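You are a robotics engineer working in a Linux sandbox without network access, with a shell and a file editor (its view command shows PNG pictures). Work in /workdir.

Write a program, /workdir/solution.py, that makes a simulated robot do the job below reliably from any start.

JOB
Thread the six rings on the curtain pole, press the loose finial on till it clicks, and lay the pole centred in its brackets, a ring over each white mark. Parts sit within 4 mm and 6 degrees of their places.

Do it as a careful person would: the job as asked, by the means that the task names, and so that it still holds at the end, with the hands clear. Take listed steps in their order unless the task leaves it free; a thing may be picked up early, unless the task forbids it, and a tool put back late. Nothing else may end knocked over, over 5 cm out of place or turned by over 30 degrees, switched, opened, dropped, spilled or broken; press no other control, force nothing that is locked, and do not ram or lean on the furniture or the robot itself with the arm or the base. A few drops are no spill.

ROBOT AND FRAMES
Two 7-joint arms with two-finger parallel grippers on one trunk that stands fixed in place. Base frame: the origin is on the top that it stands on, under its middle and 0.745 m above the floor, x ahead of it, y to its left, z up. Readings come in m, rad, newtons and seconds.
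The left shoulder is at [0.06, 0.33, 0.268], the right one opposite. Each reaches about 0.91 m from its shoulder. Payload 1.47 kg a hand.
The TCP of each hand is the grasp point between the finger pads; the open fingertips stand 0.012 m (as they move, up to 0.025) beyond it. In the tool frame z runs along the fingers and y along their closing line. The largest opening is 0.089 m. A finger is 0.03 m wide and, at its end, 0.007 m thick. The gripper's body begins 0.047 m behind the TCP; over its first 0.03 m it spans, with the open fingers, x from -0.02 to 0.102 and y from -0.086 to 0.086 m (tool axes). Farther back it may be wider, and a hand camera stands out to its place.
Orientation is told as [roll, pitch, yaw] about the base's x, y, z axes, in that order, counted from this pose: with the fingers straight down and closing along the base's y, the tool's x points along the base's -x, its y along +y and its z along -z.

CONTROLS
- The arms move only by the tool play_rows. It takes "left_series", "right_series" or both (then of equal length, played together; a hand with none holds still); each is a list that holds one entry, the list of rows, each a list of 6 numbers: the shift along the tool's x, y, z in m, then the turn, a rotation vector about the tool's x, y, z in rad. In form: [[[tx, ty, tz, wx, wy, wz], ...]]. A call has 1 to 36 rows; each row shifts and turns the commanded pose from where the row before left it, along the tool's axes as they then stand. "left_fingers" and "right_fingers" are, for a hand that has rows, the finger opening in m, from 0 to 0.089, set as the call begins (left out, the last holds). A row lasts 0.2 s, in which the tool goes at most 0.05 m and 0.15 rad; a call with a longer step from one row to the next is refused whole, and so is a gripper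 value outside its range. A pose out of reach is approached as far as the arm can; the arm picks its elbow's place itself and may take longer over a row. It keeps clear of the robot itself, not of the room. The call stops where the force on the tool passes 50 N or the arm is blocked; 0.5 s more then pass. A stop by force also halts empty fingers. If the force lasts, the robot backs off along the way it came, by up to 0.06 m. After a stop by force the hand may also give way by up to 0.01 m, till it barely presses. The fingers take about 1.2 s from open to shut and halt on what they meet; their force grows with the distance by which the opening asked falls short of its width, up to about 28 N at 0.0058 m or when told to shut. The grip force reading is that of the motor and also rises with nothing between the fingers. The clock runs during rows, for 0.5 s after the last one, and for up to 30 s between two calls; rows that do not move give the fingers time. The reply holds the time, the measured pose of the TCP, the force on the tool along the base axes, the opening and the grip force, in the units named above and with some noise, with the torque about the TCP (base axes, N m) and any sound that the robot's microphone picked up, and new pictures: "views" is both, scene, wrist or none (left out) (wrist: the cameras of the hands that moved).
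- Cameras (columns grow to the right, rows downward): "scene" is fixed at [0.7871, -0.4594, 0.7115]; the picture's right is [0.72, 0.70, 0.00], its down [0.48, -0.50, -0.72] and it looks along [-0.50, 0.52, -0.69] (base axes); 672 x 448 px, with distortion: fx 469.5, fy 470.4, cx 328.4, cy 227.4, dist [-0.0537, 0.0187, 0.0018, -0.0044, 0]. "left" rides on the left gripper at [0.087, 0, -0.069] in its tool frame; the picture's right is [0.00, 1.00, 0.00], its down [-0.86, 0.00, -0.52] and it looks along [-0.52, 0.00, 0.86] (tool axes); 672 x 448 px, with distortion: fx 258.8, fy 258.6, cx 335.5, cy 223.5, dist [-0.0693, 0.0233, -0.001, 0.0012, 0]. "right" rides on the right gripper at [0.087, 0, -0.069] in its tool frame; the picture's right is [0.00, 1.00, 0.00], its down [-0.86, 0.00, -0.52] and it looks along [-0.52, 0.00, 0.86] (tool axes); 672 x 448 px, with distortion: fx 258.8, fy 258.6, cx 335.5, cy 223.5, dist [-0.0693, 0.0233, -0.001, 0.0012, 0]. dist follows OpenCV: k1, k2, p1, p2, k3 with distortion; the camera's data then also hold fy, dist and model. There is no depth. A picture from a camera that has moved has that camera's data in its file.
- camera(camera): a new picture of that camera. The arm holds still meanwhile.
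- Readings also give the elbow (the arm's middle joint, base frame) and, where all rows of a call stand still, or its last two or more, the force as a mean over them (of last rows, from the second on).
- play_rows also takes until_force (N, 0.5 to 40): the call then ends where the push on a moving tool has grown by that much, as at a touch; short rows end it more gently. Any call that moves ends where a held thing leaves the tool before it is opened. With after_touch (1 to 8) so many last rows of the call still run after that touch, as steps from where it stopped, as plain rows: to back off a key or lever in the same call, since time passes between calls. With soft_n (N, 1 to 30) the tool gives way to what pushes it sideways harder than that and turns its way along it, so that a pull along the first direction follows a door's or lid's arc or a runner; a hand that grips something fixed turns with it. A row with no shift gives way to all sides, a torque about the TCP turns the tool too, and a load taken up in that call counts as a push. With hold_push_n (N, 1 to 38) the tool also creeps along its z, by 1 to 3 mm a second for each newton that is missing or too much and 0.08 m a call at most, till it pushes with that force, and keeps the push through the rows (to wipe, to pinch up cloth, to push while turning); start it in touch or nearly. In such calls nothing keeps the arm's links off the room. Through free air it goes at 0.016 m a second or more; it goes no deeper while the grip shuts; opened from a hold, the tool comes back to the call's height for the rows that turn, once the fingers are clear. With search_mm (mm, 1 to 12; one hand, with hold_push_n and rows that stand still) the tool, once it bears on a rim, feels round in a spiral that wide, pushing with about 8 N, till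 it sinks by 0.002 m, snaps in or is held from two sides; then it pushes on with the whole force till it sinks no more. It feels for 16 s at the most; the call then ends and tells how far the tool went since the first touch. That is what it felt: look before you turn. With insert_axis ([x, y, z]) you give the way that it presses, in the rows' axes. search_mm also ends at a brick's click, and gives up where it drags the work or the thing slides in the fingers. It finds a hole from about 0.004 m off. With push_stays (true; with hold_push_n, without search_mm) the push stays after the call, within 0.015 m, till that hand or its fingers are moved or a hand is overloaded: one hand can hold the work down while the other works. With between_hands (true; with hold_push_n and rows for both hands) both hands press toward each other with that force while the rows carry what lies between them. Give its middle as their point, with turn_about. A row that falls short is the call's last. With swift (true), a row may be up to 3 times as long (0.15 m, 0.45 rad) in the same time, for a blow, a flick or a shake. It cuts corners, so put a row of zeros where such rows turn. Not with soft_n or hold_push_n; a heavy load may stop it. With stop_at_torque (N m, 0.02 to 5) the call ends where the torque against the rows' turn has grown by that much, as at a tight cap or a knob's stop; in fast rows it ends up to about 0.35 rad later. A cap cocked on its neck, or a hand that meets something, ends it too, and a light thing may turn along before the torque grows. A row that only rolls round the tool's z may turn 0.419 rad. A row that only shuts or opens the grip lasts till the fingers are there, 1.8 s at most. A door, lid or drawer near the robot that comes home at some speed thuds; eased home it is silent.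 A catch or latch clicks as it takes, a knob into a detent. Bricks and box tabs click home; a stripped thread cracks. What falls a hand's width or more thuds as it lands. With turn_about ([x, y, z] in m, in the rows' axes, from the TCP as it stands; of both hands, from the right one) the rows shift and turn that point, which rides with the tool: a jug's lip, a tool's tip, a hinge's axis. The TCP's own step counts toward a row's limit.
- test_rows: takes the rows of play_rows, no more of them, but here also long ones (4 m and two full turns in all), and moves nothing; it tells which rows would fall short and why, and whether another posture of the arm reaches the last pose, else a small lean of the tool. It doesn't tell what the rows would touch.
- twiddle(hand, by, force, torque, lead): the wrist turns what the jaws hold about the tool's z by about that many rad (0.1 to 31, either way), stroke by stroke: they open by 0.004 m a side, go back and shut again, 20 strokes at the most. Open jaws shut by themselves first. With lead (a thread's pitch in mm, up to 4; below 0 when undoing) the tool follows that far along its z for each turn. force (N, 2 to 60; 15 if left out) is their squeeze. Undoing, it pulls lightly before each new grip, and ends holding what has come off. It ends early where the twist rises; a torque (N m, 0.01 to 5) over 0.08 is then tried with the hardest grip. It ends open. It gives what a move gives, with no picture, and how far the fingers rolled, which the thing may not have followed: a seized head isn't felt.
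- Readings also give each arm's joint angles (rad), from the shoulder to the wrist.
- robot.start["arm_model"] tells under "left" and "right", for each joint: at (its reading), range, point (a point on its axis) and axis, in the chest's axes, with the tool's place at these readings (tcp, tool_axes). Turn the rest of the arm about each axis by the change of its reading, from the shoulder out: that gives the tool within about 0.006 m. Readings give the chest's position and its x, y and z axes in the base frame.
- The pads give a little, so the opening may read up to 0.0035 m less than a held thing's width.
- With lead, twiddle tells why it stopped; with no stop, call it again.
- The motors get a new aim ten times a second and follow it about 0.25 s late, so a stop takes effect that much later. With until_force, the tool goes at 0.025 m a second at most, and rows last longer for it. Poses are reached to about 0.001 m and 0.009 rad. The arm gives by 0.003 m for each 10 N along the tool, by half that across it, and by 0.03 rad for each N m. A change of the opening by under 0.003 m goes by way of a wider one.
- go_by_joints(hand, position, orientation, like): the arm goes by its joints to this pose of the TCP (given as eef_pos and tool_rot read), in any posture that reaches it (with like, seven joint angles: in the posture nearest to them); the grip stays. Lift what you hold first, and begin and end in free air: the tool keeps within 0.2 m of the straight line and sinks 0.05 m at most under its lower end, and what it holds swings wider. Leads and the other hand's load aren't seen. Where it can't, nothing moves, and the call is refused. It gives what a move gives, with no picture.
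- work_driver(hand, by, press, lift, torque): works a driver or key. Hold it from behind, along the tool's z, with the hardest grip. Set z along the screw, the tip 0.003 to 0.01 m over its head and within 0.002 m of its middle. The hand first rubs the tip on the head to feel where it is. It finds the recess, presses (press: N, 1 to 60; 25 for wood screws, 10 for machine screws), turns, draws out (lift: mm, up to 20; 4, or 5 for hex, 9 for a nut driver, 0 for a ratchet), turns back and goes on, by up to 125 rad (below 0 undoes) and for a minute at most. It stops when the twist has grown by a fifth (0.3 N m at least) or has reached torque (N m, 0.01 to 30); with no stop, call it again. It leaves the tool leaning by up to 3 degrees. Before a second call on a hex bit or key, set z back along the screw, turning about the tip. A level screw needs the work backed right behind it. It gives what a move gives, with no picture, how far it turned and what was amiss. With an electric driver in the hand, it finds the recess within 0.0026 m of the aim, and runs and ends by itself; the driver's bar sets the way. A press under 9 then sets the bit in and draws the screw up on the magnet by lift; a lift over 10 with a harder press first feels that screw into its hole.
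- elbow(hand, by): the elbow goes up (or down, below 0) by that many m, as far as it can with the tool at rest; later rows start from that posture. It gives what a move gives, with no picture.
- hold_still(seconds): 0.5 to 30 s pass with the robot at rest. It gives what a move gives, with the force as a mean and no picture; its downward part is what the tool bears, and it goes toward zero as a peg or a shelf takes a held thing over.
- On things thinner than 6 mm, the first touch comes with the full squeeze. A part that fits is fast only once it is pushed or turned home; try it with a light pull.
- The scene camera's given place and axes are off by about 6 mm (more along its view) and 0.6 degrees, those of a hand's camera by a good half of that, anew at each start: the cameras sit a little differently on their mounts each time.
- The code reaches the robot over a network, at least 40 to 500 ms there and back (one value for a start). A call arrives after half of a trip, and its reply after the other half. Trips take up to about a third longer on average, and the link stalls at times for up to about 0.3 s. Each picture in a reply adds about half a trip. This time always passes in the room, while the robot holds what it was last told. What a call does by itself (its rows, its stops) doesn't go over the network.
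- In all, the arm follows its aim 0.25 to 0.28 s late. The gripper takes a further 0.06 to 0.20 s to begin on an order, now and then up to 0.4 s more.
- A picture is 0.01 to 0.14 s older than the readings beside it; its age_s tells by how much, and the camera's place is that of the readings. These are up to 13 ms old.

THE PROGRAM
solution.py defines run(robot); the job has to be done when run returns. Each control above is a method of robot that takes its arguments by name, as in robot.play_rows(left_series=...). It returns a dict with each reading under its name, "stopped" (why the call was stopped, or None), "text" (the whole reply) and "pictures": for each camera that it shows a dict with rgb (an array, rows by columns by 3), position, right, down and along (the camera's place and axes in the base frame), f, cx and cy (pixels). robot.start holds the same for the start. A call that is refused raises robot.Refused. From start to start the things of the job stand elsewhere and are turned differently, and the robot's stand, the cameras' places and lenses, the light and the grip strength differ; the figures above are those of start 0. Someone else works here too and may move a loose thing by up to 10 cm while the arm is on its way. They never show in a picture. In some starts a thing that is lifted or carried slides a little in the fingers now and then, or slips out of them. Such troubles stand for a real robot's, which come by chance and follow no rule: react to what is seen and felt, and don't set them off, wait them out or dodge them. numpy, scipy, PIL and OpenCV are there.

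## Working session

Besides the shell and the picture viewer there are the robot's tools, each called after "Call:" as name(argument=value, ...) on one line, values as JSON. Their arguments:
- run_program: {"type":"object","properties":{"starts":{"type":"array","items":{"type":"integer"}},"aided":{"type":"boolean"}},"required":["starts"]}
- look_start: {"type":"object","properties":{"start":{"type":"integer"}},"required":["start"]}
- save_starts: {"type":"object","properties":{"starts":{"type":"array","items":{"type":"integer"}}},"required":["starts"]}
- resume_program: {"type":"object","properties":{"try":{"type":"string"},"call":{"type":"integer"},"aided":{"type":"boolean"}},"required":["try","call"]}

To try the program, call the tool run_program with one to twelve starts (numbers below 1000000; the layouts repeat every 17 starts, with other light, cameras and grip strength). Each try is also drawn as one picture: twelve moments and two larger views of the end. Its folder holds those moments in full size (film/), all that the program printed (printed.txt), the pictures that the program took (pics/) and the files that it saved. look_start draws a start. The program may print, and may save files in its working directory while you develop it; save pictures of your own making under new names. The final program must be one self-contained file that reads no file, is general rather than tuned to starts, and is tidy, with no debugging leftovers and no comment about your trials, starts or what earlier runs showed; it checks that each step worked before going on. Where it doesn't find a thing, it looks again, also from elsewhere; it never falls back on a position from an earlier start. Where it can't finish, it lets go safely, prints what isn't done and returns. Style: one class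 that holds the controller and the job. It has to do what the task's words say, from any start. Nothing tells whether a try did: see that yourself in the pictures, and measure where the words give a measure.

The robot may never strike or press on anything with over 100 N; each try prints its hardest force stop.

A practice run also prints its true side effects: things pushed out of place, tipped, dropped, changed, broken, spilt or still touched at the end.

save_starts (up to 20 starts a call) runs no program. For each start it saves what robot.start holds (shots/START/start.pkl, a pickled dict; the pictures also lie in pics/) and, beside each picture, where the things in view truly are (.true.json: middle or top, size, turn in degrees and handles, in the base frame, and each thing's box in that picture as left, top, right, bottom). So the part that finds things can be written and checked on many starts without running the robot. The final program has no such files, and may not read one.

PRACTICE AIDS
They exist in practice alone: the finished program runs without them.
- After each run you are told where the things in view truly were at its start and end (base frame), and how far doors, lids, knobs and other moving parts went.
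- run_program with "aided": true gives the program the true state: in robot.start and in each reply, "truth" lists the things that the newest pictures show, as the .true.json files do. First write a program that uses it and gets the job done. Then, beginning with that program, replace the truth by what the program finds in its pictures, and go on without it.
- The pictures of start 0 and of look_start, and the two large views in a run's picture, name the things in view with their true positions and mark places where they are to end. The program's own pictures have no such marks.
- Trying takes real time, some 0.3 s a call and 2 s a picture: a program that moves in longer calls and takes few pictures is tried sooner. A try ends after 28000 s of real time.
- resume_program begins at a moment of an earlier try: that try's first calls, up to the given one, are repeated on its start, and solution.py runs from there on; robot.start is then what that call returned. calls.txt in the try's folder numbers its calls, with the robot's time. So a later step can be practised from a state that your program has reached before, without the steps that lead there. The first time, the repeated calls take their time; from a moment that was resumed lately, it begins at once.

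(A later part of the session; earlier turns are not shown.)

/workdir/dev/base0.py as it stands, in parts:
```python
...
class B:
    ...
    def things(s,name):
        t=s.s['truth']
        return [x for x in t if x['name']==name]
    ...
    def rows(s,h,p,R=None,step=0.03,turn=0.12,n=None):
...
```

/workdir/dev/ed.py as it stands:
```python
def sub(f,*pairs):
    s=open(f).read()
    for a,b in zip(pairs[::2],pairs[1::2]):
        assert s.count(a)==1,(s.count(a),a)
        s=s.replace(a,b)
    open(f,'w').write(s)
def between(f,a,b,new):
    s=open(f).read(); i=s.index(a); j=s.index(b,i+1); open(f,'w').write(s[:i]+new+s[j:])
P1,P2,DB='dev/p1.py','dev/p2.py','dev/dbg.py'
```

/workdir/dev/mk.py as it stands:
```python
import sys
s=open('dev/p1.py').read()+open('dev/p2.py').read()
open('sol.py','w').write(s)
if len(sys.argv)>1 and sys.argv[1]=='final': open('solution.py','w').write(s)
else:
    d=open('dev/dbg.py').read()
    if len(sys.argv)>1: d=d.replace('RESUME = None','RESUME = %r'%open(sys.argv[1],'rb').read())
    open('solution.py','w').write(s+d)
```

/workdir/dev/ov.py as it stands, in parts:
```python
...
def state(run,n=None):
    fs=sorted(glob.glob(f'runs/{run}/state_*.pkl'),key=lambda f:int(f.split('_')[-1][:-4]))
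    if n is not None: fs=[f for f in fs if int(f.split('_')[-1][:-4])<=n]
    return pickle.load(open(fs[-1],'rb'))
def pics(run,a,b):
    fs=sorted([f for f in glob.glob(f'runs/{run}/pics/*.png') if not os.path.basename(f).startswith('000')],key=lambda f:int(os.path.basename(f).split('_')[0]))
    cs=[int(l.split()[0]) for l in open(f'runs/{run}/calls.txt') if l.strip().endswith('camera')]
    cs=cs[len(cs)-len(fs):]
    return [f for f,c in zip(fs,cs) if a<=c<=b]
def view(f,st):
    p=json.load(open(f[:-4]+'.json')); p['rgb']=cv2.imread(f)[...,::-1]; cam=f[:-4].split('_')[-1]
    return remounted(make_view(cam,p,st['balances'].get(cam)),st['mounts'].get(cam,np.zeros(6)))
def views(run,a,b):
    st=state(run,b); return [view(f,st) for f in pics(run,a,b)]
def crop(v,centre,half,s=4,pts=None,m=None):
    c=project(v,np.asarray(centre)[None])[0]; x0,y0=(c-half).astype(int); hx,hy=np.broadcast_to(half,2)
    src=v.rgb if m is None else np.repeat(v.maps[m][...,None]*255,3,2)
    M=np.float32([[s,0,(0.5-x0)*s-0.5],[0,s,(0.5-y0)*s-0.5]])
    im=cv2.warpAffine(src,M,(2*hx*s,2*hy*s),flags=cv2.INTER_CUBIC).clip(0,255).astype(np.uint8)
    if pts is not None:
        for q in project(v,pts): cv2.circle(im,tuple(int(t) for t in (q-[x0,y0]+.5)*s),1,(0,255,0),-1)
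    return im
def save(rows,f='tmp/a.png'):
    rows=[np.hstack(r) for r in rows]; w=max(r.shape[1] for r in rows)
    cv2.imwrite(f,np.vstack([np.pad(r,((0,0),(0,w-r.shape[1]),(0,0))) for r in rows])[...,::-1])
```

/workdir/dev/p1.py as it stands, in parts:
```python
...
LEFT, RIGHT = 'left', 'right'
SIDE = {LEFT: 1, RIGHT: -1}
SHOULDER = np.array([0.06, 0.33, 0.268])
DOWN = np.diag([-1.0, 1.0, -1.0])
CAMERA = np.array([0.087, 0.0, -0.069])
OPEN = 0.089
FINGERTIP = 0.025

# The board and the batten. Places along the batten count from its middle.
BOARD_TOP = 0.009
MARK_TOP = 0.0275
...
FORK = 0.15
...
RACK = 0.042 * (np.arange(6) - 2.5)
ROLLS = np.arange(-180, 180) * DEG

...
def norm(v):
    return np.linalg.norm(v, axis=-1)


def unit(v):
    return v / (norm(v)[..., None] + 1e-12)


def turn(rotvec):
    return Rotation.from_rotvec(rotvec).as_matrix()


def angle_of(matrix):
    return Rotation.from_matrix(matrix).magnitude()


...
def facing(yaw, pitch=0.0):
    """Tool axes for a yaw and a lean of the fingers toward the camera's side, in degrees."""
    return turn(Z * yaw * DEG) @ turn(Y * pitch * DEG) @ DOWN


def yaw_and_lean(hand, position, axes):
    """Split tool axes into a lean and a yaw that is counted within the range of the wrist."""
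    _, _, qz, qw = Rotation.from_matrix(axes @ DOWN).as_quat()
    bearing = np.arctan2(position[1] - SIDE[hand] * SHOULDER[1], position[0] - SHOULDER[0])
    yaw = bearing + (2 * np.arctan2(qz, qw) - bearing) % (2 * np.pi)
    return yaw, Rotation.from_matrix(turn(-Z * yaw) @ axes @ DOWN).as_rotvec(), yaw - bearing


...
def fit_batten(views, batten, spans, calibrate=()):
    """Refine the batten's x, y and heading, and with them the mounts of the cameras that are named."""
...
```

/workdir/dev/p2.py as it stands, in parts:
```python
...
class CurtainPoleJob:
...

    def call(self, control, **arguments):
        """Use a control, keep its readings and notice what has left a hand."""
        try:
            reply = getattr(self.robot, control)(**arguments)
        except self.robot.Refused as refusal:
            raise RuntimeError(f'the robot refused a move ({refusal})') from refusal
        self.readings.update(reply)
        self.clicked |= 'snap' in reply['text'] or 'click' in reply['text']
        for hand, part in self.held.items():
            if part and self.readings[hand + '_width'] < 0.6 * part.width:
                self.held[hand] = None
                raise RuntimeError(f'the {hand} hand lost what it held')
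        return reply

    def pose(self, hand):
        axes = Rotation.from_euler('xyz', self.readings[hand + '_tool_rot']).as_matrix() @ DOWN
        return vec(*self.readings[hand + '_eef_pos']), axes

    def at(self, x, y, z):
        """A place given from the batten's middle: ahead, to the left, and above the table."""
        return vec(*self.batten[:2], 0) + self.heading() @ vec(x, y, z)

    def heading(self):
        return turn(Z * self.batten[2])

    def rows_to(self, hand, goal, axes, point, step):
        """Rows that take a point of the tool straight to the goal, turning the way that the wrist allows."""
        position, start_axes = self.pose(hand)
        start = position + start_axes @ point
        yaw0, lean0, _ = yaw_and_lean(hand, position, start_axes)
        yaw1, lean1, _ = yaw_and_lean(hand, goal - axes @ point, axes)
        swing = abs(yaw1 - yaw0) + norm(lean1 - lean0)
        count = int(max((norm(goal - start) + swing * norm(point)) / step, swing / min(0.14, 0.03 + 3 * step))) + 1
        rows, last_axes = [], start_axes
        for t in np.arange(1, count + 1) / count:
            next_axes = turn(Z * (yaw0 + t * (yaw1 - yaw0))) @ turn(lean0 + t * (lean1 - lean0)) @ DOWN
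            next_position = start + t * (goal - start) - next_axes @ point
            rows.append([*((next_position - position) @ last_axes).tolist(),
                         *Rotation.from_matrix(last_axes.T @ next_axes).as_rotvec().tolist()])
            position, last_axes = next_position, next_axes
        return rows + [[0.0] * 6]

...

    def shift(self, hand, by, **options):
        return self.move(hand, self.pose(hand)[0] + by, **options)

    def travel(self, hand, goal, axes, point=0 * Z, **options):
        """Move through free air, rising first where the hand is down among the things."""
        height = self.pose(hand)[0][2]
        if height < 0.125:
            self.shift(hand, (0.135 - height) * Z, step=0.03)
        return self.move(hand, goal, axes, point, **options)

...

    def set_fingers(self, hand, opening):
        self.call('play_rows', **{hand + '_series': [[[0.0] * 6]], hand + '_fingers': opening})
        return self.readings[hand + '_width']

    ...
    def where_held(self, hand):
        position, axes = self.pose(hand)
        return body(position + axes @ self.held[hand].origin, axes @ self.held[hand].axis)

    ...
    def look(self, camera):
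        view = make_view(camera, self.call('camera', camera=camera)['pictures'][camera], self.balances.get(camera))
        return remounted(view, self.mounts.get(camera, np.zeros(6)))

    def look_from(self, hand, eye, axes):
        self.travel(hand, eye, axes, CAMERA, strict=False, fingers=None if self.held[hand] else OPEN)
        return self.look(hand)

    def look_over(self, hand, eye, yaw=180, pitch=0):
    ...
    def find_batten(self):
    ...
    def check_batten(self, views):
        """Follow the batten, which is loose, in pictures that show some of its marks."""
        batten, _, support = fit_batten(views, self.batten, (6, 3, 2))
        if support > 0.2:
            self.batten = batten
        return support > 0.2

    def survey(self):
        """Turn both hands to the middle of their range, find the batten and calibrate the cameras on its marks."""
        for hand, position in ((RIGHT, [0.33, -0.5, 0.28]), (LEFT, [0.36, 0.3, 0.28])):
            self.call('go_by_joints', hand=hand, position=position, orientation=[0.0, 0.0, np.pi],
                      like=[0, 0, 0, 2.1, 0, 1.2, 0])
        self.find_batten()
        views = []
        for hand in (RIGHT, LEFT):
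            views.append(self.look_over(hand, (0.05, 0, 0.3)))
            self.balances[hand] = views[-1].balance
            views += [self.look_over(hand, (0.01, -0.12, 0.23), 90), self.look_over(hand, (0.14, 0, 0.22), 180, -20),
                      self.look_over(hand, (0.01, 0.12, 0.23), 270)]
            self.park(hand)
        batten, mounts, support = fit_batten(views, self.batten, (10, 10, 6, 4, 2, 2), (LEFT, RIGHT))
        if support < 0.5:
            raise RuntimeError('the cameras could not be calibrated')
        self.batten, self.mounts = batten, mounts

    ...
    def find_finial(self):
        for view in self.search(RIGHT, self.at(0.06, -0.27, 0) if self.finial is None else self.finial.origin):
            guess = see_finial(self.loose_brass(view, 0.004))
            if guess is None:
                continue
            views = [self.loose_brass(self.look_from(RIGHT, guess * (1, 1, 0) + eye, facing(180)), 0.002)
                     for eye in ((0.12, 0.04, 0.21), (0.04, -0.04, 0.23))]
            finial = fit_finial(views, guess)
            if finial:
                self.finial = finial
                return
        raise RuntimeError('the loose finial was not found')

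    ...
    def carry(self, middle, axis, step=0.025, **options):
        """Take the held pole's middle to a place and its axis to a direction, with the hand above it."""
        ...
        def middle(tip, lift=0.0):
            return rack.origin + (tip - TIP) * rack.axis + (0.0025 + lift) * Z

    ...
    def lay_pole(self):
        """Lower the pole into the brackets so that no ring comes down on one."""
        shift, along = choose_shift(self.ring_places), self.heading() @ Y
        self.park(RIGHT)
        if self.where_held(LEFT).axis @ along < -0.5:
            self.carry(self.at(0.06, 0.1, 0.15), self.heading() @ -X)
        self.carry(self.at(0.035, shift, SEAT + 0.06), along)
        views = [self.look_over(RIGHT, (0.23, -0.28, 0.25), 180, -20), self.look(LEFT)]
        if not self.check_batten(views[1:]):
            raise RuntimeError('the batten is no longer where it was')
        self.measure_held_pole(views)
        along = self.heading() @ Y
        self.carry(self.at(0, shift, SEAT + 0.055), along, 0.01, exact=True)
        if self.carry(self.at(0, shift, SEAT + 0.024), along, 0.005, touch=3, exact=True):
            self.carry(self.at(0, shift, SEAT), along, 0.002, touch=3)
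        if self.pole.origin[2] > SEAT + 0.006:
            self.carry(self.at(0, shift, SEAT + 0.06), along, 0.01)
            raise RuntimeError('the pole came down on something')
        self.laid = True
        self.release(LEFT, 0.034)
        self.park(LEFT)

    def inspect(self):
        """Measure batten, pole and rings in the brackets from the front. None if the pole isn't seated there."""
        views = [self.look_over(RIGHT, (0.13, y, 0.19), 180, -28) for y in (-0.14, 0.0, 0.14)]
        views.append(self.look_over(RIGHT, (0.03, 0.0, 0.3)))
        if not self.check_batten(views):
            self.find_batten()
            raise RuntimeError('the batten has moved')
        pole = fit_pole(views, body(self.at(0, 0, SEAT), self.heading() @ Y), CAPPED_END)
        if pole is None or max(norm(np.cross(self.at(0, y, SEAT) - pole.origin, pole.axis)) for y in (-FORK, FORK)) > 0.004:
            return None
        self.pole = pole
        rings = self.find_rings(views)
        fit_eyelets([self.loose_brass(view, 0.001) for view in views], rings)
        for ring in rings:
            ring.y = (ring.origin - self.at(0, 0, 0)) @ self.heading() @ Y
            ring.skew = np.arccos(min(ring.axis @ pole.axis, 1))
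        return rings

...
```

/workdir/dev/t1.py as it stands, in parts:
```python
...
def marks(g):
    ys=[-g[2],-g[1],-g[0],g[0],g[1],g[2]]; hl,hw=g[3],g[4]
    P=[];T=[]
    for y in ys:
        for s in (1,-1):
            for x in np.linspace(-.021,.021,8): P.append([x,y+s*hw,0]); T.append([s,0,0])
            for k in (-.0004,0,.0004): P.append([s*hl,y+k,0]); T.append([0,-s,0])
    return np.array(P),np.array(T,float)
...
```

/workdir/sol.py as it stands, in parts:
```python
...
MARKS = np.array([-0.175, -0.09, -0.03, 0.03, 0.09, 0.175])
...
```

```bash
cd /workdir && cp dev/p1.py tmp/p1_020.py && cp dev/p2.py tmp/p2_020.py && cat > dev/e9.py <<'E'
import sys; sys.path.insert(0,'dev')
from ed import *
sub(P1,"""SHOULDER = np.array([0.06, 0.33, 0.268])
""","""SHOULDERS = {hand: np.array([0.06, 0.33 * side, 0.268]) for hand, side in SIDE.items()}
WRIST = 0.247
""",
"""FINGERTIP = 0.025
""","""FINGERTIP = 0.025
FINGERS = np.array([(x, y, z) for x in (-0.015, 0, 0.015) for y in (0.0, 0.008) for z in (0.024, 0.01, -0.01)])
PALM = np.array([(x, y, -0.047) for x in np.linspace(-0.02, 0.102, 7) for y in np.linspace(-0.06, 0.06, 7)])
""",
"""ROLLS = np.arange""","""REST = 0.136
BLOCKS = np.array([(0, 0, 0, 2, 2, 0), (0, 0, 0, 0.03, 0.23, 0.027), (0.05, 0.33, 0, 0.125, 0.03, 0.03)]
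                  + [(0, y, 0, 0.016, 0.016, 0.088) for y in (-FORK, FORK)]
                  + [(REST, y, 0, 0.017, 0.008, 0.036) for y in (-0.13, 0.13)])
ROLLS = np.arange""",
"""# The board and the batten. Places along the batten count from its middle.
""","""# The board and the batten. Places count from the batten's middle. The round parts of a bracket are
# (x, y, z, radius); table, batten, ring holders, brackets and pole rests are blocks (middle, half size).
""",
"""    bearing = np.arctan2(position[1] - SIDE[hand] * SHOULDER[1], position[0] - SHOULDER[0])
    yaw = bearing + (2 * np.arctan2(qz, qw) - bearing) % (2 * np.pi)
    return yaw, Rotation.from_matrix(turn(-Z * yaw) @ axes @ DOWN).as_rotvec(), yaw - bearing
""","""    bearing = np.arctan2(*(position - SHOULDERS[hand])[1::-1])
    yaw = bearing + (2 * np.arctan2(qz, qw) - bearing) % (2 * np.pi)
    return yaw, Rotation.from_matrix(turn(-Z * yaw) @ axes @ DOWN).as_rotvec(), yaw - bearing


def elbow_room(hand, position, axes):
    \"\"\"The shift of the tool away from the shoulder that keeps the elbow from folding back toward the walls.\"\"\"
    wrist = position - WRIST * axes[:, 2]
    outward = (wrist - SHOULDERS[hand]) * (1, 1, 0)
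    return unit(outward) * max(np.interp(wrist[2], (0.28, 0.4, 0.55), (0.23, 0.31, 0.35)) - norm(outward), 0)
""")

between(P2,"    def call(self","    def pose(self",'''    def call(self, control, **arguments):
        """Use a control, keep its readings and notice what has left a hand."""
        try:
            reply = getattr(self.robot, control)(**arguments)
        except self.robot.Refused as refusal:
            raise RuntimeError(f'the robot refused a move ({refusal})') from refusal
        self.readings.update(reply)
        self.clicked |= 'snap' in reply['text'] or 'click' in reply['text']
        for hand, part in self.held.items():
            if part and self.readings[hand + '_width'] < 0.6 * part.width:
                self.held[hand] = None
                raise RuntimeError(f'the {hand} hand lost what it held')
        return reply

''')
between(P2,"    def rows_to(self","    def shift(self",'''    def way(self, hand, goal, axes, point):
        """The straight way of a point of the tool, turning as the wrist allows: length, angle and poses along it."""
        position, start_axes = self.pose(hand)
        start = position + start_axes @ point
        yaw0, lean0, _ = yaw_and_lean(hand, position, start_axes)
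        yaw1, lean1, _ = yaw_and_lean(hand, goal - axes @ point, axes)
        swing = abs(yaw1 - yaw0) + norm(lean1 - lean0)

        def pose_at(part):
            turned = turn(Z * (yaw0 + part * (yaw1 - yaw0))) @ turn(lean0 + part * (lean1 - lean0)) @ DOWN
            return start + part * (goal - start) - turned @ point, turned

        return norm(goal - start) + swing * norm(point), swing, pose_at

    def rows_to(self, hand, goal, axes, point, step):
        length, swing, pose_at = self.way(hand, goal, axes, point)
        count = int(max(length / step, swing / min(0.14, 0.03 + 3 * step))) + 1
        poses = [self.pose(hand)] + [pose_at((k + 1) / count) for k in range(count)]
        return [[*((there - here) @ now).tolist(), *Rotation.from_matrix(now.T @ then).as_rotvec().tolist()]
                for (here, now), (there, then) in zip(poses, poses[1:])] + [[0.0] * 6]

    def miss(self, hand, goal, axes, point):
        position, now = self.pose(hand)
        return norm(position + now @ point - goal) + 0.15 * angle_of(now.T @ axes)

    def play(self, hand, rows, **options):
        """Play any number of rows. Returns False where something felt in the hand ended them."""
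        for first in range(0, len(rows), 36):
            stop = self.call('play_rows', **{hand + '_series': [rows[first:first + 36]]}, **options)['stopped']
            if stop and ('as was asked' in stop or 'left the tool' in stop):
                return False
            if stop:
                raise RuntimeError(f'the {hand} arm was stopped ({stop})')
        return True

    def raise_elbow(self, hand):
        """Put the elbow back up where it has swung out to one side."""
        position, axes = self.pose(hand)
        across = unit(np.cross(Z, position - WRIST * axes[:, 2] - SHOULDERS[hand]))
        if abs((self.readings[hand + '_elbow'] - SHOULDERS[hand]) @ across) > 0.035:
            self.call('elbow', hand=hand, by=0.2)

    def cruise(self, hand, goal, axes, point, step, options):
        """Cover all but the last stretch of a long way, keeping the elbow up and in front."""
        for _ in range(8):
            length, swing, pose_at = self.way(hand, goal, axes, point)
            stretches = np.ceil(max(length / 0.22, swing / 1.0))
            if length > 0.1 or swing > 0.5:
                self.raise_elbow(hand)
            if stretches < 2:
                return
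            position, turned = pose_at(1 / stretches)
            position = position + elbow_room(hand, position, turned)
            self.play(hand, self.rows_to(hand, position, turned, 0 * Z, step)[:-1], **options)

    def move(self, hand, goal, axes=None, point=0 * Z, step=0.045, touch=None, fingers=None, exact=False, strict=True):
        """Take a point of the tool to the goal. Returns False where a touch of that many newtons ended the move.

        One reading may be noise, so a touch counts once it is felt again at the same place.
        """
        axes = self.pose(hand)[1] if axes is None else axes
        options = {} if fingers is None else {hand + '_fingers': fingers}
        if touch:
            options['until_force'] = touch
        elif step > 0.02:
            self.cruise(hand, goal, axes, point, step, options)
        touches = []
        for _ in range(3 if exact else 1):
            while not self.play(hand, self.rows_to(hand, goal, axes, point, step), **options):
                touches.append(self.pose(hand)[0])
                if len(touches) > 3 or (len(touches) > 1 and norm(touches[-1] - touches[-2]) < 0.0025):
                    return False
            if touches or self.miss(hand, goal, axes, point) < 0.0005:
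                break
        if strict and self.miss(hand, goal, axes, point) > 0.02:
            raise RuntimeError(f'the {hand} arm fell short')
        return True

''')
between(P2,"    def travel(self","    def set_fingers(self",'''    def rise(self, hand, step):
        """Lift the hand from among the things."""
        position, axes = self.pose(hand)
        if position[2] < 0.125:
            above = position * (1, 1, 0) + 0.135 * Z
            self.move(hand, above + elbow_room(hand, above, axes), step=step, strict=False)

    def travel(self, hand, goal, axes, point=0 * Z, **options):
        self.rise(hand, 0.02)
        return self.move(hand, goal, axes, point, **options)

    def park(self, hand):
        """Take a hand out of the other one's way. A pole that it holds down in the ring holders stays there."""
        if hand == RIGHT or not self.held[LEFT]:
            self.travel(hand, self.at(0.1, SIDE[hand] * 0.42, 0.25), facing(180), strict=False,
                        step=0.03 if self.held[hand] else 0.045)
        elif self.where_held(LEFT).origin[2] > 0.06:
            self.rise(LEFT, 0.012)
            self.carry(self.at(0.13, 0.33, 0.15), self.heading() @ X * np.sign(self.held[LEFT].axis[0]))

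''')
sub(P2,"""        self.travel(hand, eye, axes, CAMERA, strict=False, fingers=None if self.held[hand] else OPEN)
        return self.look(hand)
""","""        eye = eye + elbow_room(hand, eye - axes @ CAMERA, axes)
        self.travel(hand, eye, axes, CAMERA, strict=False, fingers=None if self.held[hand] else OPEN)
        return self.look(hand)
""",
"((RIGHT, [0.33, -0.5, 0.28]), (LEFT, [0.36, 0.3, 0.28]))","((RIGHT, [0.38, -0.5, 0.28]), (LEFT, [0.42, 0.25, 0.28]))",
"""        \"\"\"Follow the batten, which is loose, in pictures that show some of its marks.\"\"\"
        batten, _, support = fit_batten(views, self.batten, (6, 3, 2))
        if support > 0.2:
            self.batten = batten
        return support > 0.2
""","""        \"\"\"Follow the batten, which is loose, in pictures that show most of its marks.\"\"\"
        batten, _, support = fit_batten(views, self.batten, (6, 3, 2))
        if support < 0.35:
            self.park(LEFT)
            self.find_batten()
            raise RuntimeError('the batten was no longer where it had been')
        self.batten = batten
""",
"""        if not self.check_batten(views[1:]):
            raise RuntimeError('the batten is no longer where it was')
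""","""        self.check_batten(views[:1])
""",
"""        if not self.check_batten(views):
            self.find_batten()
            raise RuntimeError('the batten has moved')
""","""        self.check_batten(views)
""",
"for eye in ((0.12, 0.04, 0.21), (0.04, -0.04, 0.23))]","for eye in ((0.13, 0.07, 0.2), (0.1, -0.07, 0.21))]",
)
E
python3 dev/e9.py && python3 dev/mk.py && cat > dev/t18.py <<'E'
from ov import *
for run in sorted(glob.glob('runs/020_*')):
    run=run[5:]
    txt=open(f'runs/{run}/printed.txt').read().split('\n')
    ns=[int(l[1:].split()[0]) for l in txt if 'held pole' in l]
    ns=[n for n in ns if n>108]
    st=state(run,30); out=[]
    for n in ns:
        v=[view(f,st) for f in pics(run,n-1,n)]
        if len(v)!=2 or v[0].camera!='right': continue
        b,_,s=fit_batten(v[:1],st['batten'],(6,3,2)); out.append((n,np.round((b-st['batten'])*[1e3,1e3,57.3],1).tolist(),round(s,2)))
    print(run,out)
E
python3 dev/t18.py
```

```text
020_start0 []
020_start1 [(160, [-0.1, 0.4, 0.1], np.float64(0.96))]
020_start11 [(160, [1.2, -0.8, -0.0], np.float64(0.95))]
020_start13 [(161, [-0.9, 0.4, 0.0], np.float64(0.94))]
020_start14 [(111, [0.5, -0.7, -0.1], np.float64(0.97)), (125, [0.5, -0.4, -0.1], np.float64(0.99)), (139, [0.2, -0.4, -0.1], np.float64(1.0))]
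020_start15 [(161, [-0.9, 0.2, 0.2], np.float64(0.92))]
020_start2 [(160, [0.2, -0.1, 0.1], np.float64(0.97))]
020_start4 [(160, [0.9, -0.1, 0.1], np.float64(0.99))]
020_start5 [(128, [7.9, 4.5, -1.8], np.float64(0.26)), (143, [-2.6, 0.3, 0.5], np.float64(0.95)), (262, [-2.6, 0.3, 0.7], np.float64(0.96)), (345, [-2.4, 0.1, 0.6], np.float64(0.97))]
020_start6 [(162, [-1.4, -0.1, 0.7], np.float64(0.95))]
020_start8 []
020_start9 [(119, [0.1, 0.0, 0.0], np.float64(0.92)), (133, [-0.3, 0.2, -0.1], np.float64(0.91)), (188, [-0.2, 0.0, -0.1], np.float64(0.92))]
```

```bash
cd /workdir && sed -i 's/if n>108/if n>95/' dev/t18.py && python3 dev/t18.py | sed 's/np.float64//g' && cat > dev/t19.py <<'E'
from ov import *
st=state('020_start5',30)
vs=[view(f,st) for f in pics('020_start5',127,128)+pics('020_start5',142,143)]
b=st['batten']
pts=np.array([(b[0]+x,b[1]+y,.0275) for y in MARKS for x in (-.025,.025)])
save([[crop(v,(b[0],b[1]-.1,.03),np.array([200,110]),3,pts)] for v in vs[::2]])
E
python3 dev/t19.py; sed -n '/^\[1[23]/p' runs/020_start5/printed.txt | cut -c1-200
```

```text
020_start0 []
020_start1 [(105, [0.5, 0.5, -0.0], (0.95)), (160, [-0.1, 0.4, 0.1], (0.96))]
020_start11 [(104, [1.2, -0.7, -0.2], (0.96)), (160, [1.2, -0.8, -0.0], (0.95))]
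020_start13 [(105, [0.0, 0.3, 0.1], (0.93)), (161, [-0.9, 0.4, 0.0], (0.94))]
020_start14 [(111, [0.5, -0.7, -0.1], (0.97)), (125, [0.5, -0.4, -0.1], (0.99)), (139, [0.2, -0.4, -0.1], (1.0))]
020_start15 [(105, [-0.3, -0.2, 0.0], (0.96)), (161, [-0.9, 0.2, 0.2], (0.92))]
020_start2 [(104, [0.3, 0.2, 0.0], (0.98)), (160, [0.2, -0.1, 0.1], (0.97))]
020_start4 [(105, [1.1, -0.0, -0.1], (1.0)), (160, [0.9, -0.1, 0.1], (0.99))]
020_start5 [(128, [7.9, 4.5, -1.8], (0.26)), (143, [-2.6, 0.3, 0.5], (0.95)), (262, [-2.6, 0.3, 0.7], (0.96)), (345, [-2.4, 0.1, 0.6], (0.97))]
020_start6 [(105, [-0.1, -0.4, 0.1], (0.92)), (162, [-1.4, -0.1, 0.7], (0.95))]
020_start8 []
020_start9 [(119, [0.1, 0.0, 0.0], (0.92)), (133, [-0.3, 0.2, -0.1], (0.91)), (188, [-0.2, 0.0, -0.1], (0.92))]
[128 252s]  held pole tip moved [ -2.   -4.1 -55.5] err [ 0.4 -0.2  1. ] tilt 99.9/100 yaw 91.3/-136.0 0.63
[137 269s]    touch left [ 0.8 -0.  12.3] [1.9, 0.2, -1.0] [-0.09, -0.09, -0.16]
```

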